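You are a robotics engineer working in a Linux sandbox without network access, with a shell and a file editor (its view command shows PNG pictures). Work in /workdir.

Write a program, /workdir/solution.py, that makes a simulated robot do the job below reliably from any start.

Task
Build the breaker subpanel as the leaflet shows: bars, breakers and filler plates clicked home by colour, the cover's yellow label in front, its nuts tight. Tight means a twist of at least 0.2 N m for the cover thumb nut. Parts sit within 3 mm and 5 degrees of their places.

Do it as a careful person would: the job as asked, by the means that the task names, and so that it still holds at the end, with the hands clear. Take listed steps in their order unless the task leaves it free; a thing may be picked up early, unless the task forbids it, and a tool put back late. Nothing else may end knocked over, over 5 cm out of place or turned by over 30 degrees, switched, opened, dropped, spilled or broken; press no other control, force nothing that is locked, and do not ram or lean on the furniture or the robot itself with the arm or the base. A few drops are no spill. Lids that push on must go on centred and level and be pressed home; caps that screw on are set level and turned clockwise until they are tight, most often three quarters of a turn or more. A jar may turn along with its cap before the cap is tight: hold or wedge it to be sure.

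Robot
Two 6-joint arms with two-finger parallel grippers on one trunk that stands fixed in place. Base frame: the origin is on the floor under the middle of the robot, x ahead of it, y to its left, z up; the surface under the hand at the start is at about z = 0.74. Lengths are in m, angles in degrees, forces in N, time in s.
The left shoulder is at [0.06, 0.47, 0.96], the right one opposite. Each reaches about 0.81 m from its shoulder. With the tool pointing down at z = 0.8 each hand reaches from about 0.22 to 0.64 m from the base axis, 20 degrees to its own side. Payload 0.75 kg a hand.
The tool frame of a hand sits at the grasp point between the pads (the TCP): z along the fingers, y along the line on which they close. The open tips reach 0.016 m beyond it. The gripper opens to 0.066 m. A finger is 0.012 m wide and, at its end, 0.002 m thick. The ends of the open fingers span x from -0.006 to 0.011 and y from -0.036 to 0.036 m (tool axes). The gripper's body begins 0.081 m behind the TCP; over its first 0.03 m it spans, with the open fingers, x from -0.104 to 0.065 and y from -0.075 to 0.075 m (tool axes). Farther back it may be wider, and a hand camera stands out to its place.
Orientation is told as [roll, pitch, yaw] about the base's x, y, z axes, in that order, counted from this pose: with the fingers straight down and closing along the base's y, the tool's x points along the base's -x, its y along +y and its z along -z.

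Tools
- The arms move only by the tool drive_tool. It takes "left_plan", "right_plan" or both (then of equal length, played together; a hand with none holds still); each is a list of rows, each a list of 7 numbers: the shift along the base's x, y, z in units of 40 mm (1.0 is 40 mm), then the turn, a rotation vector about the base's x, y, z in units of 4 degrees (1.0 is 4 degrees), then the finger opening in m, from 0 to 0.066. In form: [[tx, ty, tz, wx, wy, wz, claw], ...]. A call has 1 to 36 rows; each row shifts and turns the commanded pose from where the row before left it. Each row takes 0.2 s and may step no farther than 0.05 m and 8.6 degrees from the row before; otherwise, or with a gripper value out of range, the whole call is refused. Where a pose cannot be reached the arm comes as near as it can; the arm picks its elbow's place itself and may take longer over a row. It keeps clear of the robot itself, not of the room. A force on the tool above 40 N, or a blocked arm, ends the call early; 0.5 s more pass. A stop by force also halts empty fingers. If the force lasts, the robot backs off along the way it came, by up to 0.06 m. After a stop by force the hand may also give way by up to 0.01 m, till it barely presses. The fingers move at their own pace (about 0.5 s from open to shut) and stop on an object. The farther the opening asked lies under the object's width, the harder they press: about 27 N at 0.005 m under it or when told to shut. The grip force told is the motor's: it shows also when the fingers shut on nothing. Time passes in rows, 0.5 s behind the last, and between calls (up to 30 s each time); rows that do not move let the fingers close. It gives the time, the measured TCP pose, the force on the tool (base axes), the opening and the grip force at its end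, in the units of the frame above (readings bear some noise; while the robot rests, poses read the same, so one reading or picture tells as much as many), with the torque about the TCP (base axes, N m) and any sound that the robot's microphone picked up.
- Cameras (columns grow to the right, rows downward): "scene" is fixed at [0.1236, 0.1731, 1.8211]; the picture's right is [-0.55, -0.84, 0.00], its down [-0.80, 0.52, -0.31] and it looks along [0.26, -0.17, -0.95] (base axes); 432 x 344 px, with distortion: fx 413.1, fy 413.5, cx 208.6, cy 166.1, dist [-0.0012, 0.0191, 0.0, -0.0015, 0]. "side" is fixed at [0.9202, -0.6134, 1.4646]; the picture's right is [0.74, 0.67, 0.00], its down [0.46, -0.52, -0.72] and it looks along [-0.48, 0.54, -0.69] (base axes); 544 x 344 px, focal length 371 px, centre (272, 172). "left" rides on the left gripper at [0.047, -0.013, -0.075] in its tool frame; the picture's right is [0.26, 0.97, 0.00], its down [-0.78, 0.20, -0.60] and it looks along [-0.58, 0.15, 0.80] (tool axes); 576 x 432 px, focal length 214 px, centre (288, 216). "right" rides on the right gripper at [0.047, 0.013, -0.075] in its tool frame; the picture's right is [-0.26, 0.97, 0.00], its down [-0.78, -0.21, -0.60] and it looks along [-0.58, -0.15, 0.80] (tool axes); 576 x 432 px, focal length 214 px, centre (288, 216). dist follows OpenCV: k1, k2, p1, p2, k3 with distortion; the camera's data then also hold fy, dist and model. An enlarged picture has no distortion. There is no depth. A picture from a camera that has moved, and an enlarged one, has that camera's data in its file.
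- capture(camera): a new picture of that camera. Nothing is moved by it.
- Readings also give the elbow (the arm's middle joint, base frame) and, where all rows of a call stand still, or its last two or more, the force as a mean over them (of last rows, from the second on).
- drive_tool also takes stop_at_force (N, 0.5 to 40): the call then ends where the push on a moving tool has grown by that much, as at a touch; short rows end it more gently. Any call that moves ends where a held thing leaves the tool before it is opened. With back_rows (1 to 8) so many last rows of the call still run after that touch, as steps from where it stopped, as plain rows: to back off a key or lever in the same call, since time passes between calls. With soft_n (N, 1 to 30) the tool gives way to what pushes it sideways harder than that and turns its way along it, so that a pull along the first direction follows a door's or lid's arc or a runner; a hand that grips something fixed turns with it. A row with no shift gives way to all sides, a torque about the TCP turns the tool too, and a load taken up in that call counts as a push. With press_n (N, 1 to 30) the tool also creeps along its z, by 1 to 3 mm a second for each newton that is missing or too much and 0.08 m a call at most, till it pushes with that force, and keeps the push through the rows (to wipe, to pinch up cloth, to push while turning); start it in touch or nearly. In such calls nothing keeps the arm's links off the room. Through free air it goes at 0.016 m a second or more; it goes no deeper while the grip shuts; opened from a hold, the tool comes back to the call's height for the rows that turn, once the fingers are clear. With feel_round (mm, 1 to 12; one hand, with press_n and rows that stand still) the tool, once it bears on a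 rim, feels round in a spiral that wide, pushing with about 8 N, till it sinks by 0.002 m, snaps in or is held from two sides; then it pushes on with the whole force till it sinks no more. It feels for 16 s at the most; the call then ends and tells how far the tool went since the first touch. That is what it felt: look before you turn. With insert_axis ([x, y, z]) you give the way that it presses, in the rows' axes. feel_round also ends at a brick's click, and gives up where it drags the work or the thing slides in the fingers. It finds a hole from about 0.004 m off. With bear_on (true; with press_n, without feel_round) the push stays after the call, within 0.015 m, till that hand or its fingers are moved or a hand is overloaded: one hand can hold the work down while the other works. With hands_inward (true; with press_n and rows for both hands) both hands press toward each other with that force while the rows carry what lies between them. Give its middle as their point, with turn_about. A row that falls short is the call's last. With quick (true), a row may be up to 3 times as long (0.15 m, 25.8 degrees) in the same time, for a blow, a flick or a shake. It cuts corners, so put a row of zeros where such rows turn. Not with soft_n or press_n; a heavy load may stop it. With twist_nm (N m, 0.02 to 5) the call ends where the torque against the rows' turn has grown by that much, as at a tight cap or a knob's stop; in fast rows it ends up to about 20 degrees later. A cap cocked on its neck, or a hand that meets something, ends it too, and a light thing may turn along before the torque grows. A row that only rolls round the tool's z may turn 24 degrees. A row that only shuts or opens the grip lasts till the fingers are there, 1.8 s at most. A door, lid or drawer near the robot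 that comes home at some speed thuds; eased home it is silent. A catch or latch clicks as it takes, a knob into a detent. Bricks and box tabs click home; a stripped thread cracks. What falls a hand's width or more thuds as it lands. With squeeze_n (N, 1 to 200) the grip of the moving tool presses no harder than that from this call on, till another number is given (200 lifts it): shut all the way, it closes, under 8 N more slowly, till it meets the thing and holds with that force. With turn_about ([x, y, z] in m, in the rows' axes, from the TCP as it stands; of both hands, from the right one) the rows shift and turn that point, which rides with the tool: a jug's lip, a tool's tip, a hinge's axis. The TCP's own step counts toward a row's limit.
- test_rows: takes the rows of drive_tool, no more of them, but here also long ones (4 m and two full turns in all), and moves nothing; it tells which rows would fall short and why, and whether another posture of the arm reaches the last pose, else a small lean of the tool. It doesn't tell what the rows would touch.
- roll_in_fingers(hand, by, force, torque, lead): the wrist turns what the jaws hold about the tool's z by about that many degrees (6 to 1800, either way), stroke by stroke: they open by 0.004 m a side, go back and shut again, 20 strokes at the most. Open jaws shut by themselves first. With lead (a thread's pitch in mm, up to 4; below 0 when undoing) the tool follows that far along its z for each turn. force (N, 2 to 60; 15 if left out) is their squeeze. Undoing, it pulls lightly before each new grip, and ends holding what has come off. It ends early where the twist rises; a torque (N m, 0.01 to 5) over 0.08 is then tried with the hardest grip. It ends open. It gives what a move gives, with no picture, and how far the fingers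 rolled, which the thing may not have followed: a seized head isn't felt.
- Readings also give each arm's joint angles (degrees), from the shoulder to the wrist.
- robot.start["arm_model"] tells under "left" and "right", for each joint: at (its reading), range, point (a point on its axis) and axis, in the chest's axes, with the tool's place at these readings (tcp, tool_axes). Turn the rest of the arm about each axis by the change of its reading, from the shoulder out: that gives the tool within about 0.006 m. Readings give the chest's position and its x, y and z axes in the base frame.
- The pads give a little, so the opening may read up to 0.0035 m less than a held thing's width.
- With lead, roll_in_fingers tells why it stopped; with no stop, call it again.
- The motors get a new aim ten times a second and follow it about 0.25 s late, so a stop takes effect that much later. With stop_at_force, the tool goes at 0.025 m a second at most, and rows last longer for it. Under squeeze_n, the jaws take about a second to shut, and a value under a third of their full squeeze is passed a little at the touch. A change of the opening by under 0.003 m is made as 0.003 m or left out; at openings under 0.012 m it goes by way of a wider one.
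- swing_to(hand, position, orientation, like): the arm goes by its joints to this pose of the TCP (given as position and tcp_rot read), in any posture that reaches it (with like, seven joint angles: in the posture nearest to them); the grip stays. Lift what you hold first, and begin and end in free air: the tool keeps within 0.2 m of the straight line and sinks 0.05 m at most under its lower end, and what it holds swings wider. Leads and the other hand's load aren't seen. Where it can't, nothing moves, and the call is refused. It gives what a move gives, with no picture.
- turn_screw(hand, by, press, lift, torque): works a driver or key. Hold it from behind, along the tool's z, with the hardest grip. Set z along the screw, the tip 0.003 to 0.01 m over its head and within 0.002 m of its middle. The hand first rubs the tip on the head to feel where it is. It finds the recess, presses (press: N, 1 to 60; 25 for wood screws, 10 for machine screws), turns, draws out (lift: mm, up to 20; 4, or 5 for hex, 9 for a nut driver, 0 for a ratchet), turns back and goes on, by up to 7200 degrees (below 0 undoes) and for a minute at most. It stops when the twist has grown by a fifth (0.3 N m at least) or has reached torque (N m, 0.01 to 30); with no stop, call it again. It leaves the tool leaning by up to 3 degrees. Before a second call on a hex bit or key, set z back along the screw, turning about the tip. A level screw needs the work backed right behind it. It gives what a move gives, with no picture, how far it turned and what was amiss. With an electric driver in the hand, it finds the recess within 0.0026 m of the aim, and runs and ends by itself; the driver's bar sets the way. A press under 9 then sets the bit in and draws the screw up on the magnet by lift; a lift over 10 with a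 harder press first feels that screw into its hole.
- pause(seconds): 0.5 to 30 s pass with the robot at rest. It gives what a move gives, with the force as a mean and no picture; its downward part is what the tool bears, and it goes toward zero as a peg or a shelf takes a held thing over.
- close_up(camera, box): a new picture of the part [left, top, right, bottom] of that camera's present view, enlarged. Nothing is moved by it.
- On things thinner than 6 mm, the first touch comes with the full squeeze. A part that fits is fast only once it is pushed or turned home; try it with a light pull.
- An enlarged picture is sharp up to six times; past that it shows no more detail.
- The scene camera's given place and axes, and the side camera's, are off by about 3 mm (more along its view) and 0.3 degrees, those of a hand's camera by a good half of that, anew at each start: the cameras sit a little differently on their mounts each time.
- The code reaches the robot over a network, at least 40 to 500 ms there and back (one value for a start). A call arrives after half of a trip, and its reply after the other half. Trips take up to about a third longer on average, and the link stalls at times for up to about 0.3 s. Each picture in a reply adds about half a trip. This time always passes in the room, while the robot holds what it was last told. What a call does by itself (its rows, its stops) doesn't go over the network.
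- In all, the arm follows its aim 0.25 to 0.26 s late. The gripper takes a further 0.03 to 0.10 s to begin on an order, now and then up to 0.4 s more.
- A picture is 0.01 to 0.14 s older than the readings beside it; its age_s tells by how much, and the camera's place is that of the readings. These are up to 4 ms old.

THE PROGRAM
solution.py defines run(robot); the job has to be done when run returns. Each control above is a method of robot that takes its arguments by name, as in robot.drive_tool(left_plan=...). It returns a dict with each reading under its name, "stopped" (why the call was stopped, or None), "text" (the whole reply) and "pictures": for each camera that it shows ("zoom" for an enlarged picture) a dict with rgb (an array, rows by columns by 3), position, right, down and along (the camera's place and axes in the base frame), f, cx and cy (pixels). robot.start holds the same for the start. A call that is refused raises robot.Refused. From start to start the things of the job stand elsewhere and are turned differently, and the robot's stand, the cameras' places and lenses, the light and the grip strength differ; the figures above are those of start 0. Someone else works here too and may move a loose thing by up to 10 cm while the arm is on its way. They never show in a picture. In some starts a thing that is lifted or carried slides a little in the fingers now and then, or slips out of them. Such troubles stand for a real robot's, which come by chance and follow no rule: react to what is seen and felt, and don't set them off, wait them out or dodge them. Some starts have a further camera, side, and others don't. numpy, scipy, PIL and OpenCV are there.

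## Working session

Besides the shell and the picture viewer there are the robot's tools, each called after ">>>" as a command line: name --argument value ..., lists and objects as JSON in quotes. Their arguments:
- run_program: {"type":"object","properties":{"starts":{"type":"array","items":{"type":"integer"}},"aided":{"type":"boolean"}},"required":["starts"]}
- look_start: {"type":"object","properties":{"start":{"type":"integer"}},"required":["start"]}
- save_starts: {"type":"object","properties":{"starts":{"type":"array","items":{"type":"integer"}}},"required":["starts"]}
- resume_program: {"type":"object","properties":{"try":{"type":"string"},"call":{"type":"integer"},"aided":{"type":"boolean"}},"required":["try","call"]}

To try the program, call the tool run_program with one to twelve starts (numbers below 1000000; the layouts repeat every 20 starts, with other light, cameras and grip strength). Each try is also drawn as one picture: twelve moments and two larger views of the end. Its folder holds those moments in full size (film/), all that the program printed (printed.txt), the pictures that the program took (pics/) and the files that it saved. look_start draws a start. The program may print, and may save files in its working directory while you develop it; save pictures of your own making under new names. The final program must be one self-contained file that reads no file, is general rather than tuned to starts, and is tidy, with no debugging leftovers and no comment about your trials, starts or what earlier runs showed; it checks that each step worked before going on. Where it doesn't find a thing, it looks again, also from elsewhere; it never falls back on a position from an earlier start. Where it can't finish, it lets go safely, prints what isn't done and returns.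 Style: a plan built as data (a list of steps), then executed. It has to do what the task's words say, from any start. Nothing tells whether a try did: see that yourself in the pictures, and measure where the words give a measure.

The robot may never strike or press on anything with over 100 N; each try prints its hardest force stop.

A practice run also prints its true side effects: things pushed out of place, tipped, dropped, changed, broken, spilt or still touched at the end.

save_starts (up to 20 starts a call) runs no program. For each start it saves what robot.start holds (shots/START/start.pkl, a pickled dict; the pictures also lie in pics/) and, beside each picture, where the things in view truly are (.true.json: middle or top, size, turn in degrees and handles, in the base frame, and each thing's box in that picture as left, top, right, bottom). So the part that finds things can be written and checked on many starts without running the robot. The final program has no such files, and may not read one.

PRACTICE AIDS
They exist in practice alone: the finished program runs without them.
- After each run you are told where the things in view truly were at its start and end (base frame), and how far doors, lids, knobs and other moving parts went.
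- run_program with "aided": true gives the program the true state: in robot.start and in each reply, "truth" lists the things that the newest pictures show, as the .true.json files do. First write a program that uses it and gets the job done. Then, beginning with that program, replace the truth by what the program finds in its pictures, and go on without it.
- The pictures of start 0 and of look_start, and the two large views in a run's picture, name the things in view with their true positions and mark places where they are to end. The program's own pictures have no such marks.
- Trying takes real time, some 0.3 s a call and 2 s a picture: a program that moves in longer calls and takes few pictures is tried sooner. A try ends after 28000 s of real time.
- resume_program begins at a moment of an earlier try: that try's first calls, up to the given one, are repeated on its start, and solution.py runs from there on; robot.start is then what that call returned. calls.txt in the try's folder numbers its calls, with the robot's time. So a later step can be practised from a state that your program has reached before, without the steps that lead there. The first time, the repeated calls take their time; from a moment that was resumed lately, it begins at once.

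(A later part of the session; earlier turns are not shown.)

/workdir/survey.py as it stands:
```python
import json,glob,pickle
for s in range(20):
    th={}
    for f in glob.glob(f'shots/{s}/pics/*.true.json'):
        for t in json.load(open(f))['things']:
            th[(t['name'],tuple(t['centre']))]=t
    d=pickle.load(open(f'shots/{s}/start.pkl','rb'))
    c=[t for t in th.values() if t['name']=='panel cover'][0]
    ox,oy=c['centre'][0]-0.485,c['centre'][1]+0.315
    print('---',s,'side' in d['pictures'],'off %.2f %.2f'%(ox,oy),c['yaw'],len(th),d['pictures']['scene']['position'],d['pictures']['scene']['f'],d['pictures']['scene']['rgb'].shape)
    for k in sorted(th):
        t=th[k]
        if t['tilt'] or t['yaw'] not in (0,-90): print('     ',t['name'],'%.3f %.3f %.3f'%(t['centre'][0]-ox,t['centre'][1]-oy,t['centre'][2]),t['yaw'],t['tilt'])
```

```bash
cd /workdir && cat src/g_hand.py src/h_plan.py
```

```text
# ---------------------------------------------------------------- one hand: moves and looks in the box's frame

WIDEST = 66.0
PLAY = np.radians([0.1, 0.85, 0.3, 0.12, 0.25, 0.1])
STIFFNESS = np.array([72.0, 280, 410, 25, 140, 20])
DOUBT = np.concatenate([np.array([8, 8, 5]) * MM, np.radians([1.2, 0.4, 0.6, 2.5, 2, 2.5]),
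                        np.array([1.2, 1.2, 2.5]) * MM, np.radians([0.2] * 3)])
LEFT_OVER = np.concatenate([np.full(3, 0.7 * MM), np.radians([0.15] * 3)])


def moved_to(point, origin):
    """Takes a twist about the origin to the same twist about the point."""
    M = np.eye(6)
    M[:3, 3:] = np.cross(np.eye(3), point - origin).T
    return M


def both(R):
    return np.kron(np.eye(2), R[:3, :3])


def own(twist):
    return nudged(np.eye(4), twist)


def eased(path):
    """The postures of a path after its first, slowing down into the last."""
    return [*path[1:-1], *[path[-2] + (path[-1] - path[-2]) * share for share in (0.6, 0.9, 1)]]


class Hand:
    """An arm with what its camera has taught about it: offsets of its base, its joints and the camera's mount."""

    def __init__(self, robot, side, base):
        self.robot, self.side, self.base = robot, side, base
        self.chain = Chain(robot.start, side)
        self.reading = robot.start
        self.aim, self.opening, self.lag = self.told, WIDEST, np.zeros(6)
        self.lens = inv(self.told) @ View(robot.start["pictures"][side]).told
        self.error, self.covariance, self.rest = np.zeros(len(DOUBT)), np.diag(DOUBT ** 2), np.eye(4)
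        self.sounds = ""

    @property
    def told(self):
        axes = Rotation.from_euler("xyz", self.reading[self.side + "_tcp_rot"], degrees=True).as_matrix()
        return pose(self.reading[self.side + "_position"], axes @ DOWN)

    @property
    def width(self):
        return self.reading[self.side + "_gripper_width"] / MM

    @property
    def root(self):
        return shifted(self.base, self.error[:3])

    @property
    def joints(self):
        return self.chain.inverse(self.told) + self.error[3:9]

    @property
    def tool(self):
        return self.forward(self.joints)

    @property
    def camera(self):
        return self.tool @ self.lens @ own(self.error[9:])

    def forward(self, q):
        return self.root @ self.chain.forward(q) @ self.rest

    def inverse(self, T):
        return self.chain.inverse(inv(self.root) @ T @ inv(self.rest))

    def stretch(self, T):
        return self.chain.stretch(inv(self.root) @ T)

    def jacobian(self, q, point):
        return both(self.root) @ self.chain.jacobian(q, apply(inv(self.root), point))

    # ------------------------------------------------ moving

    def send(self, aims, **options):
        """Drives the motors' aim through these joint angles, a row for each (more where the step is long)."""
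        rows = []
        for q in aims:
            T = self.chain.forward(q - self.error[3:9])
            step = gap(self.aim, T)
            parts = int(max(np.linalg.norm(step[:3]) / 0.049, np.degrees(np.linalg.norm(step[3:])) / 8.5)) + 1
            rows += [[*(step[:3] / parts / 0.04), *(np.degrees(step[3:]) / parts / 4), self.opening * MM]] * parts
            self.aim = T
        for first in range(0, len(rows), 36):
            self.reading = self.robot.drive_tool(**{self.side + "_plan": rows[first:first + 36]}, **options)
            self.sounds += str(self.reading.get("heard") or "")
            if self.reading.get("heard") or self.reading["stopped"]: note("   heard/stopped", self.side, self.reading.get("heard"), self.reading["stopped"])  #dev
            if self.reading["stopped"]:
                self.aim, self.lag = self.told, np.zeros(6)
                return False
        return True

    @property
    def aimed(self):
        return self.chain.inverse(self.aim) + self.error[3:9]

    def play(self, postures, free=True, **options):
        """Goes through these postures, each joint's aim ahead of it by its friction. Free moves teach the true aim."""
        aims, last = [], self.joints if free else self.aimed - self.lag
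        for q in postures:
            self.lag = np.clip(self.lag + 20 * (q - last), -PLAY, PLAY)
            aims.append(q + self.lag)
            last = q
        done = self.send(aims, **options)
        if done and free:
            short = self.aimed - self.joints
            self.lag = np.where(np.abs(self.lag) < PLAY, np.clip(short, -PLAY, PLAY), self.lag)
            self.aim = self.chain.forward(self.chain.inverse(self.aim) - np.clip(0.8 * (short - self.lag), -0.02, 0.02))
        return done

    def swing(self, start, end, pace=1.0):
        """Postures on the way from one to another, joint by joint."""
        poses = [self.forward(q) for q in np.linspace(start, end, 9)]
        steps = np.array([gap(A, B) for A, B in zip(poses, poses[1:])])
        rows = 8 * max(np.linalg.norm(steps[:, :3], axis=1).max() / 0.04,
                       np.degrees(np.linalg.norm(steps[:, 3:], axis=1)).max() / 7.5) / pace
        return np.linspace(start, end, int(rows) + 2)

    def travel(self, T, relief, load=np.zeros((0, 3)), pace=1.0):
        """Swings to a tool pose, in an arch if need be. `load` has the corners of what is held, in the tool's frame."""
        points = np.vstack([*gripper_points(WIDEST), load])
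        path = self.swing(self.joints, self.inverse(T), pace)
        rooms = [relief.room(apply(self.forward(q), points), 2) for q in path[[0, -1]]]
        for degrees in range(0, 45, 3):
            arch = path - np.outer(np.sqrt(np.abs(np.sin(np.linspace(0, np.pi, len(path))))), np.radians([0, degrees, 0, 0, 0, 0]))
            if min(relief.room(apply(self.forward(q), points), 2) for q in arch) >= min(0.012, min(rooms) - 2 * MM):
                break
        return self.play(eased(arch))

    def glide(self, *poses, step=0.02, free=True, **options):
        """Goes straight through these tool poses. Moves in touch with something are not `free`."""
        start = self.tool if free else self.forward(self.aimed - self.lag)
        path = [self.inverse(start)]
        for end in poses:
            way = gap(start, end)
            rows = int(max(np.linalg.norm(way[:3]) / step, np.degrees(np.linalg.norm(way[3:])) / 7)) + 1
            path += [self.inverse(between(start, end, (i + 1) / rows)) for i in range(rows)]
            start = end
        return self.play(eased(path), free, **options)

    def land(self, T, slack):
        """Comes down on a tool pose, anew if the tips miss it: joints with friction can't make tiny corrections."""
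        for allowance in (1, 1, 1.5, 2):
            if not self.glide(T):
                return False
            note("land", (apply(self.tool, TIP) - apply(T, TIP)) / MM)  #dev
            if np.linalg.norm(apply(self.tool, TIP) - apply(T, TIP)) < slack * allowance:
                return True
            self.glide(shifted(T, Z * 0.02))
        return False

    def grip(self, opening, **options):
        self.opening = opening
        self.send([self.aimed] * 3, **options)

    def ease(self):
        """Takes the push off whatever the tool bears on."""
        self.lag = np.zeros(6)
        self.send([self.joints] * 2)

    def press(self, point, forces, sideways=np.zeros(3)):
        """Pushes down at a point with one force after another, not letting it drift, till something snaps."""
        rest, trim = self.joints, np.zeros(6)
        slopes = self.jacobian(rest, point)
        for force in forces:
            aim = rest + trim + slopes[:3].T @ (sideways - force * Z) / STIFFNESS + PLAY * [0, 1, 0, 0, 0, 0]
            free = self.send([(self.aimed + aim) / 2, aim])
            drift = slopes @ (self.joints - rest)
            note("press", force, drift[:3] / MM, np.degrees(drift[3:]), "F", np.array(self.reading[self.side + "_contact_force"]), self.sounds, self.reading["stopped"] or "")  #dev
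            if "snap" in self.sounds or not free:
                break
            trim -= 0.8 * np.linalg.solve(slopes, drift * [1, 1, 0, 1, 1, 1])
        return "snap" in self.sounds

    # ------------------------------------------------ looking

    def picture(self, box=None):
        if box is None:
            view = View(self.robot.capture(camera=self.side)["pictures"][self.side])
        else:
            view = View(self.robot.close_up(camera=self.side, box=box)["pictures"]["zoom"])
        self.place(view)
        return view

    def place(self, view):
        """Gives a picture just taken its camera's best known place."""
        view.frame = self.tool @ self.lens @ own(self.error[9:]) @ inv(self.told @ self.lens) @ view.told

    def slopes(self, about):
        """How the camera's pose (a twist about a point) changes with the offsets and with the unexplained rest."""
        camera, tool = self.camera, self.tool
        return np.hstack([np.eye(6, 3), self.jacobian(self.joints, about), moved_to(about, camera[:3, 3]) @ both(camera),
                          moved_to(about, tool[:3, 3]) @ both(tool)])

    def spread(self):
        n = len(DOUBT)
        covariance = np.diag(np.concatenate([np.zeros(n), LEFT_OVER ** 2]))
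        covariance[:n, :n] = self.covariance
        return covariance

    def learn(self, slopes, off, noise):
        prior = self.spread()
        gain = prior @ slopes.T @ np.linalg.inv(slopes @ prior @ slopes.T + noise)
        change, n = gain @ off, len(DOUBT)
        self.error, self.rest = self.error + change[:n], own(change[n:])
        self.covariance = (prior - gain @ slopes @ prior)[:n, :n]

    def register(self, view, solids, others):
        """Fits the box with what is fixed in it to the picture, and learns from that where the hand truly is."""
        self.rest = np.eye(4)
        self.place(view)
        about = view.eye + view.frame[:3, 2] * 0.15
        slopes = self.slopes(about)
        free = np.linalg.cholesky(slopes @ self.spread() @ slopes.T + np.diag((2 * LEFT_OVER) ** 2))
        found = fit([view], solids, np.eye(4), free, others, about)
        note("   look share %.2f n %d" % (found.share, found.count), (apply(found.T, about) - about) / MM)  #dev
        good = found.share > 0.45 and found.count > 60
        if good:
            off = np.concatenate([apply(inv(found.T), about) - about, -rotvec(found.T)])
            self.learn(slopes, off, 0.3 * found.covariance)
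            self.place(view)
        return good


# ---------------------------------------------------------------- grasps, and routes from one grasp to the next

REACH, CARRY = 0.59, 0.092
LEANS = (-50, -40, -25, -10, 0, 10, 20, 30, 35, 40, 45, 50, 55)


@cache
def gripper_points(opening):
    """Points on the gripper in the tool's frame: on the fingers' ends, and on the rest."""
    def shell(corners, steps):
        low, high = corners.reshape(2, 4, 3)
        rings = low + np.linspace(0, 1, steps[0])[:, None, None] * (high - low)
        shares = np.linspace(0, 1, steps[1], endpoint=False)[:, None, None, None]
        return (rings + shares * (np.roll(rings, -1, 1) - rings)).reshape(-1, 3)
    fingers = np.vstack([shell(solid.corners, (11, 4) if k % 3 == 0 else (3, 4)) for k, solid in enumerate(finger_model(opening))])
    body = [block((-28, 32), (-76, 76), (-111, -81), BLACK), block((32, 66), (-28, 28), (-97, -70), BLACK),
            block((-105, -28), (-27, 27), (-150, -100), BLACK), block((-30, 45), (-35, 35), (-215, -111), BLACK)]
    ends = fingers[:, 2] > -0.02
    return fingers[ends], np.vstack([fingers[~ends], *[shell(solid.corners, (2, 7)) for solid in body]])


class Relief:
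    """The height of everything on the bench, millimetre by millimetre, widened by three margins."""
    CORNER, SHAPE, MARGINS = np.array([-0.6, -0.8]), (1000, 1600), (2, 4, 8)

    def __init__(self, parts, base):
        heights = np.full(self.SHAPE, -BOARD_THICK * MM, np.float32)
        stand = block((-300, 205), (-620, 620), (0, 835), BLACK)
        leaflet = block((190, 400), (-400, 400), (0, 260), BLACK)
        pairs = placed([*BOX, *BENCH, leaflet], np.eye(4)) + solids_of(parts) + [(stand, base)]
        for corners in sorted((apply(T, solid.corners) for solid, T in pairs), key=lambda c: c[:, 2].max()):
            cv2.fillConvexPoly(heights, cv2.convexHull(self.cells(corners)[:, ::-1].copy()), float(corners[:, 2].max()))
        self.heights = heights
        self.widened = [cv2.dilate(heights, cv2.getStructuringElement(cv2.MORPH_ELLIPSE, (2 * m + 1,) * 2)) for m in self.MARGINS]

    def cells(self, points):
        return np.rint((points[:, :2] - self.CORNER) / MM).astype(np.int32)

    def under(self, points, heights):
        return heights[tuple(np.clip(self.cells(points), 0, np.array(self.SHAPE) - 1).T)]

    def room(self, points, margin):
        return (points[:, 2] - self.under(points, self.widened[margin])).min()

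    def crowding(self, T, opening):
        """The cost of having the gripper here: none with room to spare, infinite if it would touch something."""
        ends, rest = [apply(T, points) for points in gripper_points(opening)]
        if self.room(ends, 0) < 0.5 * MM or self.room(rest, 1) < 4 * MM:
            return np.inf
        return 1.5 * (self.room(ends, 1) < 0.5 * MM) + 1.5 * (self.room(rest, 2) < 8 * MM)


class Grasp:
    """A tool pose in a part's frame: the tips lie `depth` past a point, closing along one axis and leaning about it."""

    def __init__(self, point, closing, down, lean, depth, width, cost, spare):
        axes = np.stack([np.cross(closing, down), closing, down], 1) @ turn(Y, -lean)
        self.T = pose(np.array(point) * MM, axes) @ pose(Z * depth * MM - TIP)
        self.width, self.opening, self.cost = width, min(width + spare, WIDEST), cost


@cache
def grasps(kind):
    def family(point, closing, down, depth, width, cost=0.0, leans=LEANS, spare=13):
        return [Grasp(point, closing, down, lean, depth, width, cost, spare) for lean in leans]

    def both_ways(point, closing, *rest, **more):
        return family(point, closing, *rest, **more) + family(point, -closing, *rest, **more)

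    erecting = (-70, -60, -50, -45, -40, -30, 30, 40, 45, 50, 60, 70)
    if kind == "breaker":
        across = [g for s in BOTH for g in family((0, 0, 66), turn(Z, 34 * s) @ Y, -Z, 4, 14.3, 5, LEANS[7:])]
        return (family((0, 0, 66), Y, -Z, 4, 12) + across + family((0, 0, 52.5), X, -Z, 4, 43.4, 1, erecting + (0, 15))
                + [g for s in BOTH for g in both_ways((13 * s, 3, 29), Z, -Y, 5, 57.6, 4, leans=(0, 25))])
    if kind == "main":
        return (family((0, 0, 66), Y, -Z, 4, 38.1) + family((0, 0, 52.5), X, -Z, 4, 43.4, 1, erecting + (0, 15))
                + [g for s in BOTH for g in both_ways((13 * s, 15, 29), Z, -Y, 5, 57.6, 4, leans=(0, 25))])
    if kind == "bar":
        askew = turn(X, 20)
        return (family((0, 0, 11.5), Y, -Z, 1, 12.3) + both_ways((0, 0, 8), Z, -Y, 1, 16.3, leans=(0, 20, 35))
                + both_ways((0, 0.8, 8), askew @ Z, askew @ -Y, 0, 17.3, leans=(-10, 0, 10), spare=7))
    if kind == "nut":
        return family((0, 0, 10), Y, -Z, 4, 25.6, leans=LEANS[4:])
    if kind == "filler":
        return family((0, 0, 25), Y, -Z, 4, 11.8) + family((0, 0, 25), X, -Z, 4, 31.4, 1)
    return [g for s in BOTH for g in both_ways((0, s * RIB, 12), Y, -Z, 5, 11.7)]


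@cache
def symmetries(kind):
    return [pose(axes=turn(Z, angle)) for angle in range(0, 360, {"cover": 360, "nut": 15}.get(kind, 180))]


def strain(hand, T, reach=REACH):
    """How awkward a tool pose is for the arm: infinite if it can't take it."""
    stretch = hand.stretch(T)
    if stretch > reach or T[2, 2] > -0.3:
        return np.inf
    q, limits = hand.inverse(T), hand.chain.limits
    if (q < limits[:, 0] + 0.1).any() or (q > limits[:, 1] - 0.1).any() or q[4] < 0.3:
        return np.inf
    return (max(stretch - 0.55, 0) / 0.02) ** 2 + (degrees_apart(T[:3, 2], -Z) / 29) ** 2 + (q[3] / 1.6) ** 2 + (q[5] / 2.5) ** 2


def lifted(part, T):
    """How far a part at this pose must rise to pass over everything."""
    return Z * max(CARRY - apply(T, part.corners)[:, 2].min(), 0.04)


class Stop:
    """A pose that a part passes on its route. It may be let go at a `tilt` from which it falls into that pose."""

    def __init__(self, part, T, relief, tilt=np.eye(4), cost=0.0):
        self.part, self.T, self.relief, self.tilt, self.cost = part, T, relief, tilt, cost
        self.rise, self.known = lifted(part, T), {}

    def best(self, hand, grasp, putting):
        """The cost of holding the part here with this grasp, and the best of its equal poses for that."""
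        key = hand, grasp, putting and self.tilt[2, 2] < 1
            self.known[key] = np.inf, None
            for S in symmetries(self.part.kind):
                T = self.T @ S @ self.tilt if putting else self.T @ S
                tool = T @ grasp.T
                cost = strain(hand, tool)
                if cost < self.known[key][0] and strain(hand, shifted(tool, self.rise), REACH + 0.011) < np.inf:
                    cost += self.cost + max(self.relief.crowding(tool, width) for width in (grasp.opening, grasp.width))
                    if cost < self.known[key][0]:
                        self.known[key] = cost, T


class Hop:
    """One hand takes the part at one pose and puts it at another. `then` is the pose that it ends in."""

    def __init__(self, hand, grasp, start, end=None, then=None, last=False):
        self.hand, self.grasp, self.start, self.end, self.then, self.last = hand, grasp, start, end, then, last


def free_stops(part, relief):
    """Poses on free stretches of the board, between the arms and near the part, for setting it down on the way."""
    ways = [(rest, period, np.eye(4)) for rest, period in rests(part.kind, part.colour)[:1 if part.upright else 2]]
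    if part.kind == "bar" and not part.upright:
        ways[0] = *ways[0][:2], pose(Z * 5 * MM, turn(X, 18))
    spots = []
    for x in (-0.185, -0.16, -0.12, -0.06, 0.0):
        for y in np.arange(-0.44, 0.37, 0.04):
            stops = []
            for rest, period, tilt in ways:
                corners = apply(rest, part.corners)
                low, high = corners.min(0), corners.max(0)
                foot = np.stack(np.meshgrid(*np.linspace(low, high, 9).T[:2], 0), -1).reshape(-1, 3) - (low + high) / 2
                for yaw in range(0, period, 30):
                    spot = pose((x, y, 0), turn(Z, yaw))
                    points = apply(spot, foot)
                    if relief.under(points, relief.widened[2]).max() < MM and relief.under(points, relief.heights).min() > -MM:
                        T = spot @ shifted(rest, -(low + high) / 2 * [1, 1, 0])
                        stops.append(Stop(part, T, relief, tilt, 3 * np.linalg.norm(spot[:2, 3] - part.middle[:2])))
            if stops:
                spots.append((np.array([x, y]), stops))
    chosen = []
    for centre, count in (((-0.17, 0.0), 8), (part.middle[:2], 14)):
        for place, stops in sorted(spots, key=lambda spot: np.linalg.norm(spot[0] - centre)):
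            if len(chosen) < count and all(np.linalg.norm(place - other) > 0.035 for other, _ in chosen):
                chosen.append((place, stops))
    return [stop for _, stops in chosen for stop in stops]


HOP_COST = 9.0


def route(part, goal, hands, relief, most):
    """The cost of the cheapest route of at most so many hops to the goal, and its first hop."""
    end, options = Stop(part, goal, relief), [(hand, grasp) for hand in hands for grasp in grasps(part.kind)]
    reached, stops, best = [(0.0, Stop(part, part.T, relief), None)], None, (np.inf, None)
    for hops in range(1, most + 1):
        holding = []
        for hand, grasp in options:
            cost, T, first = min(((sum_ + stop.best(hand, grasp, False)[0], stop.best(hand, grasp, False)[1], first)
                                  for sum_, stop, first in reached), key=lambda way: way[0], default=(np.inf, None, None))
            if cost < np.inf:
                holding.append((cost + HOP_COST + grasp.cost, hand, grasp, T, first))
        for cost, hand, grasp, start, first in holding:
            more, T = end.best(hand, grasp, True)
            if cost + 2 * more < best[0]:
                best = cost + 2 * more, first or Hop(hand, grasp, start, T, T, last=True)
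        if hops == most or not holding or best[0] < min(way[0] for way in holding) + HOP_COST + 8:
            break
        stops, reached = stops or free_stops(part, relief), []
        for stop in stops:
            cost, hand, grasp, start, first = min(holding, key=lambda way: way[0] + stop.best(way[1], way[2], True)[0])
            more, T = stop.best(hand, grasp, True)
            if more < np.inf:
                reached.append((cost + more, stop, first or Hop(hand, grasp, start, T, T @ inv(stop.tilt))))
    return best
```

```bash
cd /workdir && cat src/i_job.py t20.py show.py; python3 survey.py
```

```text
# ---------------------------------------------------------------- the plan

Step = namedtuple("Step", "kind colour place")


def seat(x, y, z):
    return pose(np.array([x, y, z]) * MM)


PLAN = [
    Step("bar", "white", seat(0, HOLDER, HOLDER_FLOOR)),
    Step("bar", "green", seat(0, -HOLDER, HOLDER_FLOOR)),
    Step("main", "yellow", seat(ROW, 2.5 * PITCH, PAN)),
    *[Step("breaker", colour, seat(ROW, (1 - k) * PITCH, PAN))
      for k, colour in enumerate(["red", "red", "green", "blue"])],
    *[Step("breaker", colour, seat(-ROW, (3 - k) * PITCH, PAN))
      for k, colour in enumerate(["blue", "red", "blue", "green", "red", "blue"])],
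    Step("cover", "steel", seat(0, 0, RIM)),
    *[Step("nut", "silver", seat(i * STUD[0], j * STUD[1], RIM + SHEET)) for i in BOTH for j in BOTH],
    *[Step("filler", "orange", seat(i * ROW, -3 * PITCH, RIM + SHEET - 5)) for i in (1, -1)],
]

# How high over its seat a part first meets its guides, and how far it keeps off its neighbour till then (mm).
ENTRY = {"bar": (7, 0), "main": (11, 0), "breaker": (11, 5), "cover": (17, 0), "nut": (15, 0), "filler": (6, 4)}
CALIBRATION = [((-0.14, 0.06, 0.16), 5, -20), ((-0.06, 0.12, 0.15), 25, -80), ((-0.1, 0.03, 0.15), 35, 5)]
PUSHES = (4, 8, 12, 15, 18, 21, 24, 27, 30, 30)


# ---------------------------------------------------------------- the job

class Setback(Exception):
    """Something has gone wrong that a new look may mend."""


def leaning(place, lean, towards):
    """A tool pose whose fingers point down, tilted by `lean` towards a heading."""
    return pose(place, turn(Z, towards) @ turn(Y, -lean) @ DOWN)


class Job:
    def __init__(self, robot):
        self.overview = Overview(robot, "scene")
        self.hands = [Hand(robot, side, self.overview.base) for side in ("left", "right")]
        self.parts, self.parked, self.taught = [], set(), set()
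        self.wanted = [(step.kind, step.colour) for step in PLAN]

    # ------------------------------------------------ knowing where things are

    def relief(self, without=None):
        return Relief([part for part in self.parts if part is not without], self.overview.base)

    def scenery(self, hand, without=None):
        return (placed(BOX + BENCH, np.eye(4)) + placed(finger_model(hand.width), hand.tool)
                + solids_of(part for part in self.parts if part is not without))

    def park(self, hand):
        if hand not in self.parked:
            outward = 55 if hand.side == "left" else -55
            place = hand.chain.shoulder + turn(Z, outward) @ X * 0.24 + Z * 0.06
            hand.travel(hand.root @ leaning(place, 0, outward), self.relief())
            self.parked.add(hand)

    def begin(self):
        for hand in self.hands:
            self.park(hand)
        if not self.overview.find_box():
            return False
        for hand in self.hands:
            hand.base = self.overview.base
        self.take_stock()
        return True

    def take_stock(self):
        """Checks with the fixed camera that the loose parts are where they were, and finds those that are not."""
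        for hand in self.hands:
            self.park(hand)
        views = self.overview.tiles()
        known = [part for part in self.parts if part.home or still_there(views, part, self.parts)]
        missing = list((Counter(self.wanted) - Counter((part.kind, part.colour) for part in known)).elements())
        self.parts = known + survey(views, missing, known)
        note("stock: searched", missing[:3], len(missing), "have", len(self.parts), [(str(p), p.upright, p.middle[:2] / MM) for p in self.parts[len(known):]][:3])  #dev

    def call(self, hand):
        """Gets the other arm out of the way. At its first call, the hand learns its offsets from looks at the box."""
        for other in self.hands:
            if other is not hand:
                self.park(other)
        self.parked.discard(hand)
        if hand not in self.taught:
            mirror, hand.opening, sights = 1 if hand.side == "left" else -1, WIDEST, 0
            for place, lean, towards in CALIBRATION * 2:
                T = leaning(np.multiply(place, (1, mirror, 1)), lean, towards * mirror)
                while hand.stretch(T) > 0.575:
                    T = shifted(T, unit(apply(hand.root, hand.chain.shoulder) - T[:3, 3]) * [0.01, 0.01, 0])
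                hand.travel(T, self.relief())
                sights += self.look(hand)[1]
                if sights == len(CALIBRATION):
                    self.taught.add(hand)
                    return
            raise Setback(f"the {hand.side} hand does not see the box")

    def look(self, hand, part=None, held=None):
        """A picture from the hand, placed by the box and what is fitted in it; and whether that was seen well."""
        if held is not None:
            part.T = hand.tool @ held
        view = hand.picture()
        landmarks = BOX + [solid.moved(T) for solid, T in solids_of(p for p in self.parts if p.home and p is not part)]
        others = (placed(BENCH, np.eye(4)) + placed(finger_model(hand.width), hand.tool)
                  + solids_of(p for p in self.parts if not p.home or p is part))
        placed_well = hand.register(view, landmarks, others)
        keep(view, hand, self.parts, part)  #dev
        return view, placed_well

    def sight(self, hand, part, free):
        """Looks at a part that lies still, and corrects its pose. Tells whether it is about where it was thought."""
        view, _ = self.look(hand)
        found = fit([view], part.solids, part.T, free, self.scenery(hand, part), part.middle, 4)
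        likeness = resemblance(view, Part(part.kind, part.colour, found.T), self.scenery(hand, part))
        note("sight", part, "share %.2f n %d like %.2f" % (found.share, found.count, likeness), gap(part.T, found.T)[:3] / MM, np.degrees(gap(part.T, found.T)[3:]))  #dev
        keep(None, hand, [Part(part.kind, part.colour, found.T)], None)  #dev
        if found.share + likeness < 0.85 or found.count < 12:
            return False
        part.T = found.T
        return True

    def in_hand(self, hand, part, held):
        """Looks at the part between the fingers and gives its pose in the tool's frame."""
        view, _ = self.look(hand, part, held)
        for shift, degrees in ((1.5, 3), (4, 9)):
            found = fit([view], part.solids, hand.tool @ held, freedom(shift, degrees), self.scenery(hand, part),
                        apply(hand.tool, TIP), 4)
            g = gap(hand.tool @ held, found.T)  #dev
            note("in hand share %.2f n %d" % (found.share, found.count), g[:3] / MM, np.degrees(g[3:]), "at", found.T[:3, 3] / MM, np.degrees(rotvec(found.T)), "w %.1f" % hand.width)  #dev
            keep(None, hand, [Part(part.kind, part.colour, found.T)], None)  #dev
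            if found.share > 0.4:
                return inv(hand.tool) @ found.T
        return held

    # ------------------------------------------------ moving parts

    def choose(self, step):
        """The part for this step that is easiest to bring there, and the first hop of its route."""
        spare = [part for part in self.parts if not part.home and (part.kind, part.colour) == step[:2]]
        spare.sort(key=lambda part: (not part.upright, np.linalg.norm(part.middle[:2] - (-0.17, 0))))
        ways = [(*route(part, step.place, self.hands, self.relief(part), 1), part) for part in spare]
        for part in spare:
            if min(way[0] for way in ways) > (26 if part is spare[0] else 1000):
                ways.append((*route(part, step.place, self.hands, self.relief(part), 4), part))
        cost, hop, part = min(ways, key=lambda way: way[0], default=(np.inf, None, None))
        if hop is None:
            raise Setback("no way to it" if spare else "not found")
        note("\nHOP", part, "UL"[not part.upright], "cost %.0f" % cost, hop.hand.side, "w", hop.grasp.width, "lean %.0f %.0f" % tuple(degrees_apart((T @ hop.grasp.T)[:3, 2], -Z) for T in (hop.start, hop.end)), hop.start[:3, 3] / MM, hop.end[:3, 3] / MM, "t", hop.hand.reading["clock"])  #dev
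        return part, hop

    def fetch(self, part, hop):
        """Takes the part up, and gives its pose in the tool's frame."""
        hand, grasp, part.T = hop.hand, hop.grasp, hop.start
        self.call(hand)
        hand.opening, rise = grasp.opening, lifted(part, hop.start)
        hand.travel(shifted(part.T @ grasp.T, rise), self.relief())
        hand.glide(shifted(part.T @ grasp.T, Z * 0.028))
        if not self.sight(hand, part, freedom([3, 3, 1], [0.4, 0.4, 0 if part.kind == "nut" else 3])):
            raise Setback("it is not where it was")
        if not hand.land(part.T @ grasp.T, 1.8 * MM):
            raise Setback("the fingers do not get to it")
        held = inv(hand.tool) @ part.T
        hand.grip(0)
        note("gripped %.1f" % hand.width, "expected", grasp.width)  #dev
        if abs(hand.width - grasp.width) > 3:
            hand.grip(grasp.opening)
            raise Setback("the fingers have missed it")
        held[1, 3] = inv(grasp.T)[1, 3]
        hand.glide(shifted(hand.tool, rise))
        return held

    def bring(self, part, hop, held, above):
        """Carries the part to a pose above its destination and looks how it sits in the fingers."""
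        hand, level = hop.hand, above[2, 3] - hop.end[2, 3]
        hover = shifted(above, lifted(part, hop.end) - Z * level) @ inv(held)
        hand.travel(hover, self.relief(part), apply(held, part.corners))
        self.check_grip(hop)
        hand.glide(above @ inv(held))
        return self.in_hand(hand, part, held)

    def check_grip(self, hop):
        if hop.hand.width < hop.grasp.width - 4:
            raise Setback("it has slipped out")

    def leave(self, hand, part, opening):
        hand.ease()
        hand.grip(opening)
        hand.glide(shifted(hand.tool, Z * 0.028), step=0.01)

    def set_down(self, part, hop, held):
        hand = hop.hand
        held = self.bring(part, hop, held, shifted(hop.end, Z * 0.02))
        hand.glide(shifted(hop.end, -Z * MM) @ inv(held), step=0.007, free=False)
        note("set", gap(hop.end, hand.tool @ held)[:3] / MM)  #dev
        self.leave(hand, part, hop.grasp.opening)
        part.T = hop.then
        if not self.sight(hand, part, freedom([3, 3, 1], [0.4, 0.4, 0 if part.kind == "nut" else 3])):
            raise Setback("it does not stand as it was put")

    def insert(self, part, hop, held):
        """Lowers the part into its guides. Gives its pose in the tool's frame."""
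        hand, goal = hop.hand, hop.end
        entry, aside = np.array(ENTRY[part.kind]) * MM
        above = shifted(goal, (0, -aside, entry + 0.018))
        held = self.bring(part, hop, held, above)
        for attempt in range(4):
            hand.land(shifted(goal, Z * (entry + 3 * MM)) @ inv(held), 2 * MM)
            hand.glide(shifted(goal, -Z * 2 * MM) @ inv(held), step=0.005, free=False)
            note("lowered", gap(goal, hand.tool @ held)[:3] / MM, np.degrees(gap(goal, hand.tool @ held)[3:]))  #dev
            if (hand.tool @ held)[2, 3] - goal[2, 3] > entry - 3 * MM:
                turns = np.linspace(0, 4 * np.pi, 17)[1:]
                hand.glide(*[shifted(goal, (a * np.cos(a) / 4 * MM, a * np.sin(a) / 4 * MM, -2 * MM)) @ inv(held) for a in turns],
                           shifted(goal, -Z * 2 * MM) @ inv(held), free=False)
                note("wiggled", gap(goal, hand.tool @ held)[:3] / MM)  #dev
            if (hand.tool @ held)[2, 3] - goal[2, 3] < entry - 3 * MM:
                return held
            hand.glide(above @ inv(held))
            held = self.in_hand(hand, part, held)
        raise Setback("it does not go in")

    def click(self, part, hop, held):
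        hand = hop.hand
        hand.sounds = ""
        held = self.insert(part, hop, held)
        snapped = hand.press(apply(hand.tool, TIP), PUSHES)
        part.T = hand.tool @ held
        self.leave(hand, part, hop.grasp.opening)
        self.sight(hand, part, freedom(2, 2))
        note("RESULT", part, snapped, gap(hop.end, part.T)[:3] / MM, np.degrees(gap(hop.end, part.T)[3:]))  #dev
        part.home, part.T = True, hop.end

    def do(self, step):
        for attempt in range(7):
            try:
                part, hop = self.choose(step)
                held = self.fetch(part, hop)
                if not hop.last:
                    self.set_down(part, hop, held)
                else:
                    {"cover": self.cover, "nut": self.nut}.get(part.kind, self.click)(part, hop, held)
                self.rise(hop.hand)
                if part.home:
                    return True
            except Setback as setback:
                print(f"{step.colour} {step.kind}: {setback}; looking again")
                for hand in self.hands:
                    self.rise(hand)
                self.take_stock()
        return False

    def rise(self, hand):
        height = apply(hand.tool, TIP)[2]
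        if height < CARRY:
            hand.glide(shifted(hand.tool, Z * (CARRY + 0.01 - height)))

    def cover(self, part, hop, held):
        hand = hop.hand
        held = self.insert(part, hop, held)
        part.T = hand.tool @ held
        self.leave(hand, part, hop.grasp.opening)
        self.sight(hand, part, freedom(2, 1))
        note("RESULT", part, gap(hop.end, part.T)[:3] / MM, np.degrees(gap(hop.end, part.T)[3:]))  #dev
        part.home = True

    def nut(self, part, hop, held):
        hand = hop.hand
        held = self.insert(part, hop, held)
        part.T = hand.tool @ held
        self.leave(hand, part, hop.grasp.opening)
        self.sight(hand, part, freedom(2, [2, 2, 0]))
        note("RESULT", part, gap(hop.end, part.T)[:3] / MM, np.degrees(gap(hop.end, part.T)[3:]))  #dev
        part.home = True


def run(robot):
    job = Job(robot)
    if not job.begin():
        print("Not done: the box was not found.")
        return
    for step in PLAN:
        if not job.do(step):
            print(f"Not done: {step.colour} {step.kind}")
exec(open('/workdir/lib2.py').read())
for f in('f_survey','g_hand','h_plan'): exec(open(f'/workdir/src/{f}.py').read())
cv2.setNumThreads(1)
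def slot(row,k,z=PAN): return pose(np.array([row*ROW,k*PITCH,z])*MM)
PLAN=[('bar','white',pose(np.array([0,HOLDER,HOLDER_FLOOR])*MM)),('bar','green',pose(np.array([0,-HOLDER,HOLDER_FLOOR])*MM)),('main','yellow',slot(1,2.5))]+[('breaker',c,slot(1,1-i)) for i,c in enumerate('red red green blue'.split())]+[('breaker',c,slot(-1,3-i)) for i,c in enumerate('blue red blue green red blue'.split())]+[('cover','steel',pose(Z*RIM*MM))]+[('nut','silver',pose(np.array([i*89,j*134,55])*MM)) for i in(1,-1) for j in(1,-1)]+[('filler','orange',slot(r,-3,50)) for r in(1,-1)]
class R: pass
def desc(h,T):
    t=T@h.grasp.T;q=np.degrees(h.hand.inverse(t));return '(%4d,%4d) ln%2d s%.3f q%4d%4d%5d'%(*(T[:2,3]*1000),degrees_apart(t[:3,2],-Z),h.hand.stretch(t),*q[3:])
for s in map(int,sys.argv[1:]):
    r=R();r.start=pickle.load(open(f'shots/{s}/start.pkl','rb'));K=kit(s);hands=[Hand(r,h,inv(K)) for h in('left','right')]
    parts=[Part(*p) for p in pickle.load(open(f'v/parts{s}.pkl','rb'))];n=0;T0=time.time()
    for kind,colour,goal in PLAN:
        for k in range(5):
            t0=time.time();C=[p for p in parts if(p.kind,p.colour)==(kind,colour) and not p.home]
            ways=[(*route(p,goal,hands,Relief([o for o in parts if o is not p],inv(K)),1),p) for p in C]
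            c,h,p=min(ways,key=lambda w:w[0])
            if c>30:
                p=min(C,key=lambda p:(not p.upright,np.linalg.norm(p.middle-(-.17,0,0))));c2,h2=route(p,goal,hands,Relief([o for o in parts if o is not p],inv(K)),4)
                c,h,p=min(ways+[(c2,h2,p)],key=lambda w:w[0])
            if h is None: print(s,'NO WAY',kind,colour);p.T=goal;p.home=True;break
            n+=1
            if len(sys.argv)==2 or c>33: print(s,'%-14s'%p,'UL'[not p.upright],'%.0f'%c,h.hand.side[0],'w%d'%h.grasp.width,desc(h,h.start),'->',desc(h,h.end),'%.1fs'%(time.time()-t0))
            p.T=h.then
            if h.last: p.home=True;break
    print(s,'hops',n,'%.0fs'%(time.time()-T0))
"""show.py RUNDIR cols scale idx... : kept pictures with the fitted outlines"""
import sys,glob
exec(''.join(open(f).read() for f in sorted(glob.glob('/workdir/src/*.py'))))
import pickle
from PIL import Image
src=open('/workdir/lib2.py').read();exec(src[src.index('def draw'):src.index('OFF=')])
def load(d,i):
    p=pickle.load(open(f'{d}/kept/{int(i):03d}.pkl','rb'));F=p['frame']
    return p,View(dict(rgb=p['rgb'],f=p['f'],cx=p['centre'][0],cy=p['centre'][1],position=F[:3,3],right=F[:3,0],down=F[:3,1],along=F[:3,2]))
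if __name__=='__main__':
    d=glob.glob('/workdir/runs/'+sys.argv[1])[0];ims=[];sc=float(sys.argv[3])
    for i in sys.argv[4:]:
        p,v=load(d,i);fing=placed(finger_model(p['width']),p['tool'])
        outs=[Outline(v,model(k,c),T,fing+placed(BOX+BENCH,np.eye(4)),4) for k,c,T in p['fits'][-1:]] or [Outline(v,BOX,np.eye(4),fing+[s for k,c,T,h in p['parts'] for s in placed(model(k,c),T)])]
        im=draw(v,outs,sc);cv2.putText(im,str(i),(5,20),0,.7,(255,255,0),2);ims.append(im)
    Image.fromarray(tile(ims,int(sys.argv[2]))).save('/workdir/v/m.png')
--- 0 True off 0.00 0.00 -90.0 16 [0.1236 0.1731 1.8211] 413.1 (344, 432, 3)
      ground bar 0.326 -0.021 0.758 27.0 90
      main breaker 0.328 0.214 0.778 38.0 90
      twenty amp breaker 0.345 0.318 0.764 35.0 90
--- 1 True off 0.10 0.00 -90.0 16 [0.2878 0.3517 1.9715] 430.2 (344, 432, 3)
      neutral bar 0.337 0.100 0.758 27.0 90
      twenty amp breaker 0.329 0.308 0.764 19.0 90
--- 2 True off 0.05 0.05 -90.0 16 [0.6739 0.4216 2.1448] 472.2 (344, 432, 3)
      cover thumb nut 0.313 -0.201 0.759 -59.0 0
      main breaker 0.349 0.217 0.778 13.0 90
      thirty amp breaker 0.542 0.238 0.764 33.0 90
--- 3 True off 0.05 0.00 -90.0 16 [ 0.4894 -0.1421  2.2222] 442.9 (344, 432, 3)
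--- 4 True off 0.00 -0.05 -90.0 16 [0.1664 0.0989 1.8397] 389.6 (344, 432, 3)
      main breaker 0.348 0.248 0.778 34.0 90
      thirty amp breaker 0.542 0.245 0.764 19.0 90
--- 5 True off 0.05 -0.05 -90.0 16 [ 0.7036 -0.2167  1.8516] 360.8 (344, 432, 3)
      ground bar 0.335 -0.031 0.758 29.0 90
      main breaker 0.320 0.241 0.778 38.0 90
      neutral bar 0.304 0.104 0.758 145.0 90
      thirty amp breaker 0.318 0.379 0.764 78.0 90
--- 6 True off 0.00 0.00 -90.0 16 [ 0.5569 -0.295   2.2166] 455.3 (344, 432, 3)
      cover thumb nut 0.300 -0.208 0.759 -99.0 0
      cover thumb nut 0.303 -0.142 0.759 -8.0 0
      fifteen amp breaker 0.556 0.381 0.764 75.0 90
      ground bar 0.317 -0.016 0.758 85.0 90
--- 7 True off 0.05 0.05 -90.0 16 [ 0.6844 -0.1011  2.2047] 472.2 (344, 432, 3)
      cover thumb nut 0.303 -0.207 0.759 53.0 0
      ground bar 0.306 0.032 0.758 -177.0 90
      neutral bar 0.309 0.137 0.758 57.0 90
--- 8 True off 0.00 0.10 -90.0 16 [ 0.4831 -0.1197  2.2147] 439.0 (344, 432, 3)
      cover thumb nut 0.300 -0.207 0.759 139.0 0
      thirty amp breaker 0.548 0.249 0.764 38.0 90
--- 9 True off 0.00 -0.05 -90.0 16 [0.196  0.114  1.8607] 411.5 (344, 432, 3)
      main breaker 0.357 0.224 0.778 13.0 90
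      twenty amp breaker 0.442 0.381 0.764 33.0 90
--- 10 True off 0.00 0.05 -90.0 16 [-0.0224  0.3036  2.1306] 472.2 (344, 432, 3)
      fifteen amp breaker 0.538 0.365 0.764 35.0 90
      main breaker 0.346 0.239 0.778 13.0 90
      thirty amp breaker 0.344 0.378 0.764 47.0 90
--- 11 True off 0.05 0.00 -90.0 16 [ 0.9221 -0.0259  2.1369] 472.2 (344, 432, 3)
      cover thumb nut 0.315 -0.201 0.759 10.0 0
--- 12 True off 0.00 0.00 -90.0 16 [0.0872 0.2396 1.8252] 416.7 (344, 432, 3)
      cover thumb nut 0.297 -0.208 0.759 -81.0 0
      fifteen amp breaker 0.549 0.375 0.764 63.0 90
      ground bar 0.318 -0.009 0.758 63.0 90
--- 13 True off 0.05 0.00 -90.0 16 [ 0.6935 -0.0138  2.2032] 472.2 (344, 432, 3)
      fifteen amp breaker 0.552 0.197 0.764 71.0 90
      neutral bar 0.318 0.119 0.758 161.0 90
--- 14 True off 0.00 -0.05 -90.0 16 [ 0.5771 -0.0898  1.8512] 383.0 (344, 432, 3)
      main breaker 0.332 0.239 0.778 13.0 90
      twenty amp breaker 0.556 0.303 0.764 33.0 90
--- 15 True off 0.05 0.10 -90.0 16 [ 0.2363 -0.2383  1.8199] 323.5 (344, 432, 3)
      neutral bar 0.304 0.142 0.758 -170.0 90
--- 16 True off 0.00 0.00 -90.0 16 [0.0695 0.2079 2.1684] 472.2 (344, 432, 3)
      cover thumb nut 0.301 -0.144 0.759 142.0 0
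--- 17 True off 0.00 -0.05 -90.0 16 [ 0.64   -0.1641  2.2166] 472.2 (344, 432, 3)
      cover thumb nut 0.304 -0.212 0.759 19.0 0
      twenty amp breaker 0.445 0.363 0.764 19.0 90
--- 18 True off 0.00 -0.05 -90.0 16 [ 0.5503 -0.0857  1.8682] 386.8 (344, 432, 3)
      cover thumb nut 0.334 -0.164 0.759 -3.0 0
      fifteen amp breaker 0.568 0.357 0.764 23.0 90
      main breaker 0.323 0.243 0.778 14.0 90
      neutral bar 0.324 0.132 0.758 27.0 90
      twenty amp breaker 0.348 0.321 0.786 -72.0 0
--- 19 True off 0.10 0.00 -90.0 16 [ 0.3134 -0.3379  1.8204] 329.6 (344, 432, 3)
      cover thumb nut 0.300 -0.138 0.759 -129.0 0
      fifteen amp breaker 0.427 0.204 0.764 98.0 90
      main breaker 0.313 0.215 0.778 25.0 90
      neutral bar 0.303 0.110 0.758 40.0 90
```

View /workdir/start0/pics/000_scene.png

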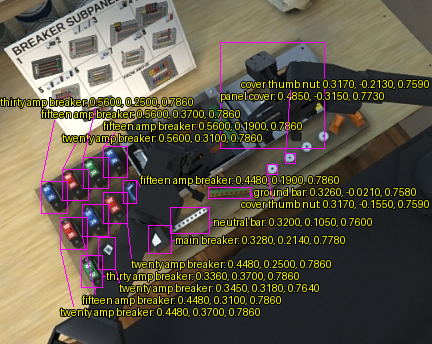

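View /workdir/start0/pics/000_side.png

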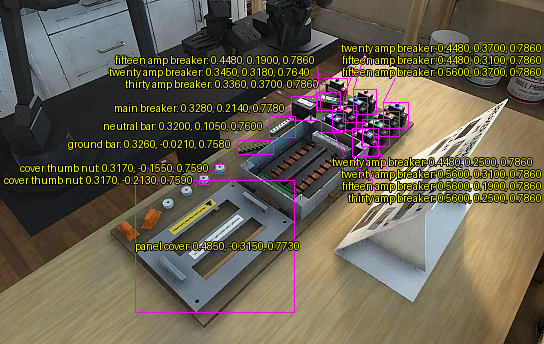

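>>> run_program --starts '[3,23]'

```text
start 3: the program ran to its end; ended at 403 s after 202 calls; force stops 0; side effects: none; picture: runs/019_start3/film.png
truly, at the start (base frame, m): panel cover middle [0.535, -0.315, 0.773], turned -90.0 degrees; twenty amp breaker middle [0.498, 0.25, 0.786], turned -90.0 degrees; twenty amp breaker middle [0.61, 0.31, 0.786], turned -90.0 degrees; thirty amp breaker middle [0.386, 0.37, 0.786], turned -90.0 degrees; fifteen amp breaker middle [0.61, 0.19, 0.786], turned -90.0 degrees; fifteen amp breaker middle [0.61, 0.37, 0.786], turned -90.0 degrees; twenty amp breaker middle [0.386, 0.31, 0.786], turned -90.0 degrees; fifteen amp breaker middle [0.498, 0.31, 0.786], turned -90.0 degrees; thirty amp breaker middle [0.61, 0.25, 0.786], turned -90.0 degrees; twenty amp breaker middle [0.498, 0.37, 0.786], turned -90.0 degrees; fifteen amp breaker middle [0.498, 0.19, 0.786], turned -90.0 degrees; main breaker middle [0.386, 0.232, 0.786], turned -90.0 degrees; neutral bar middle [0.37, 0.105, 0.76], turned 0.0 degrees; ground bar middle [0.37, -0.04, 0.76], turned 0.0 degrees; cover thumb nut middle [0.367, -0.155, 0.759], turned -90.0 degrees; cover thumb nut middle [0.367, -0.213, 0.759], turned -90.0 degrees
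truly, at the end (base frame, m): panel cover middle [0.535, -0.315, 0.773], turned -90.0 degrees; twenty amp breaker middle [0.582, 0.005, 0.799], turned -89.0 degrees; twenty amp breaker middle [0.496, 0.058, 0.799], turned -90.0 degrees; thirty amp breaker middle [0.386, 0.37, 0.786], turned -90.0 degrees; fifteen amp breaker middle [0.61, 0.19, 0.786], turned -90.0 degrees; fifteen amp breaker middle [0.496, 0.084, 0.799], turned -90.0 degrees; twenty amp breaker middle [0.582, 0.032, 0.799], turned 91.0 degrees; fifteen amp breaker middle [0.498, 0.31, 0.786], turned -90.0 degrees; thirty amp breaker middle [0.61, 0.25, 0.786], turned -90.0 degrees; twenty amp breaker middle [0.498, 0.37, 0.786], turned -90.0 degrees; fifteen amp breaker middle [0.498, 0.19, 0.786], turned -90.0 degrees; main breaker middle [0.582, 0.071, 0.799], turned -90.0 degrees; neutral bar middle [0.539, 0.126, 0.786], turned 90.0 degrees; ground bar middle [0.54, -0.116, 0.786], turned -90.0 degrees; cover thumb nut middle [0.367, -0.155, 0.759], turned -90.0 degrees; cover thumb nut middle [0.367, -0.213, 0.759], turned -90.0 degrees

start 23: the program ran to its end; ended at 292 s after 233 calls; force stops 0; side effects: none; picture: runs/019_start23/film.png
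truly, at the start (base frame, m): panel cover middle [0.535, -0.315, 0.773], turned -90.0 degrees; twenty amp breaker middle [0.498, 0.25, 0.786], turned -90.0 degrees; twenty amp breaker middle [0.61, 0.31, 0.786], turned -90.0 degrees; thirty amp breaker middle [0.386, 0.37, 0.786], turned -90.0 degrees; fifteen amp breaker middle [0.61, 0.19, 0.786], turned -90.0 degrees; fifteen amp breaker middle [0.61, 0.37, 0.786], turned -90.0 degrees; twenty amp breaker middle [0.386, 0.31, 0.786], turned -90.0 degrees; fifteen amp breaker middle [0.498, 0.31, 0.786], turned -90.0 degrees; thirty amp breaker middle [0.61, 0.25, 0.786], turned -90.0 degrees; twenty amp breaker middle [0.498, 0.37, 0.786], turned -90.0 degrees; fifteen amp breaker middle [0.498, 0.19, 0.786], turned -90.0 degrees; main breaker middle [0.386, 0.232, 0.786], turned -90.0 degrees; neutral bar middle [0.37, 0.105, 0.76], turned 0.0 degrees; ground bar middle [0.37, -0.04, 0.76], turned 0.0 degrees; cover thumb nut middle [0.367, -0.155, 0.759], turned -90.0 degrees; cover thumb nut middle [0.367, -0.213, 0.759], turned -90.0 degrees
truly, at the end (base frame, m): panel cover middle [0.535, -0.315, 0.773], turned -90.0 degrees; twenty amp breaker middle [0.498, 0.25, 0.786], turned -90.0 degrees; twenty amp breaker middle [0.61, 0.31, 0.786], turned -90.0 degrees; thirty amp breaker middle [0.386, 0.37, 0.786], turned -90.0 degrees; fifteen amp breaker middle [0.61, 0.19, 0.786], turned -90.0 degrees; fifteen amp breaker middle [0.61, 0.37, 0.786], turned -90.0 degrees; twenty amp breaker middle [0.386, 0.31, 0.786], turned -90.0 degrees; fifteen amp breaker middle [0.498, 0.31, 0.786], turned -90.0 degrees; thirty amp breaker middle [0.61, 0.25, 0.786], turned -90.0 degrees; twenty amp breaker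 middle [0.498, 0.37, 0.786], turned -90.0 degrees; fifteen amp breaker middle [0.498, 0.19, 0.786], turned -90.0 degrees; main breaker middle [0.386, 0.232, 0.786], turned -90.0 degrees; neutral bar middle [0.37, 0.105, 0.76], turned 0.0 degrees; ground bar middle [0.37, -0.04, 0.76], turned 0.0 degrees; cover thumb nut middle [0.451, -0.129, 0.821], turned -90.0 degrees; cover thumb nut middle [0.629, -0.129, 0.821], turned 165.0 degrees
steel cover: it is not where it was; looking again
steel cover: it is not where it was; looking again
steel cover: it is not where it was; looking again
steel cover: it is not where it was; looking again
steel cover: it is not where it was; looking again
steel cover: it is not where it was; looking again
steel cover: it is not where it was; looking again
Not done ('cover', 'steel')
```

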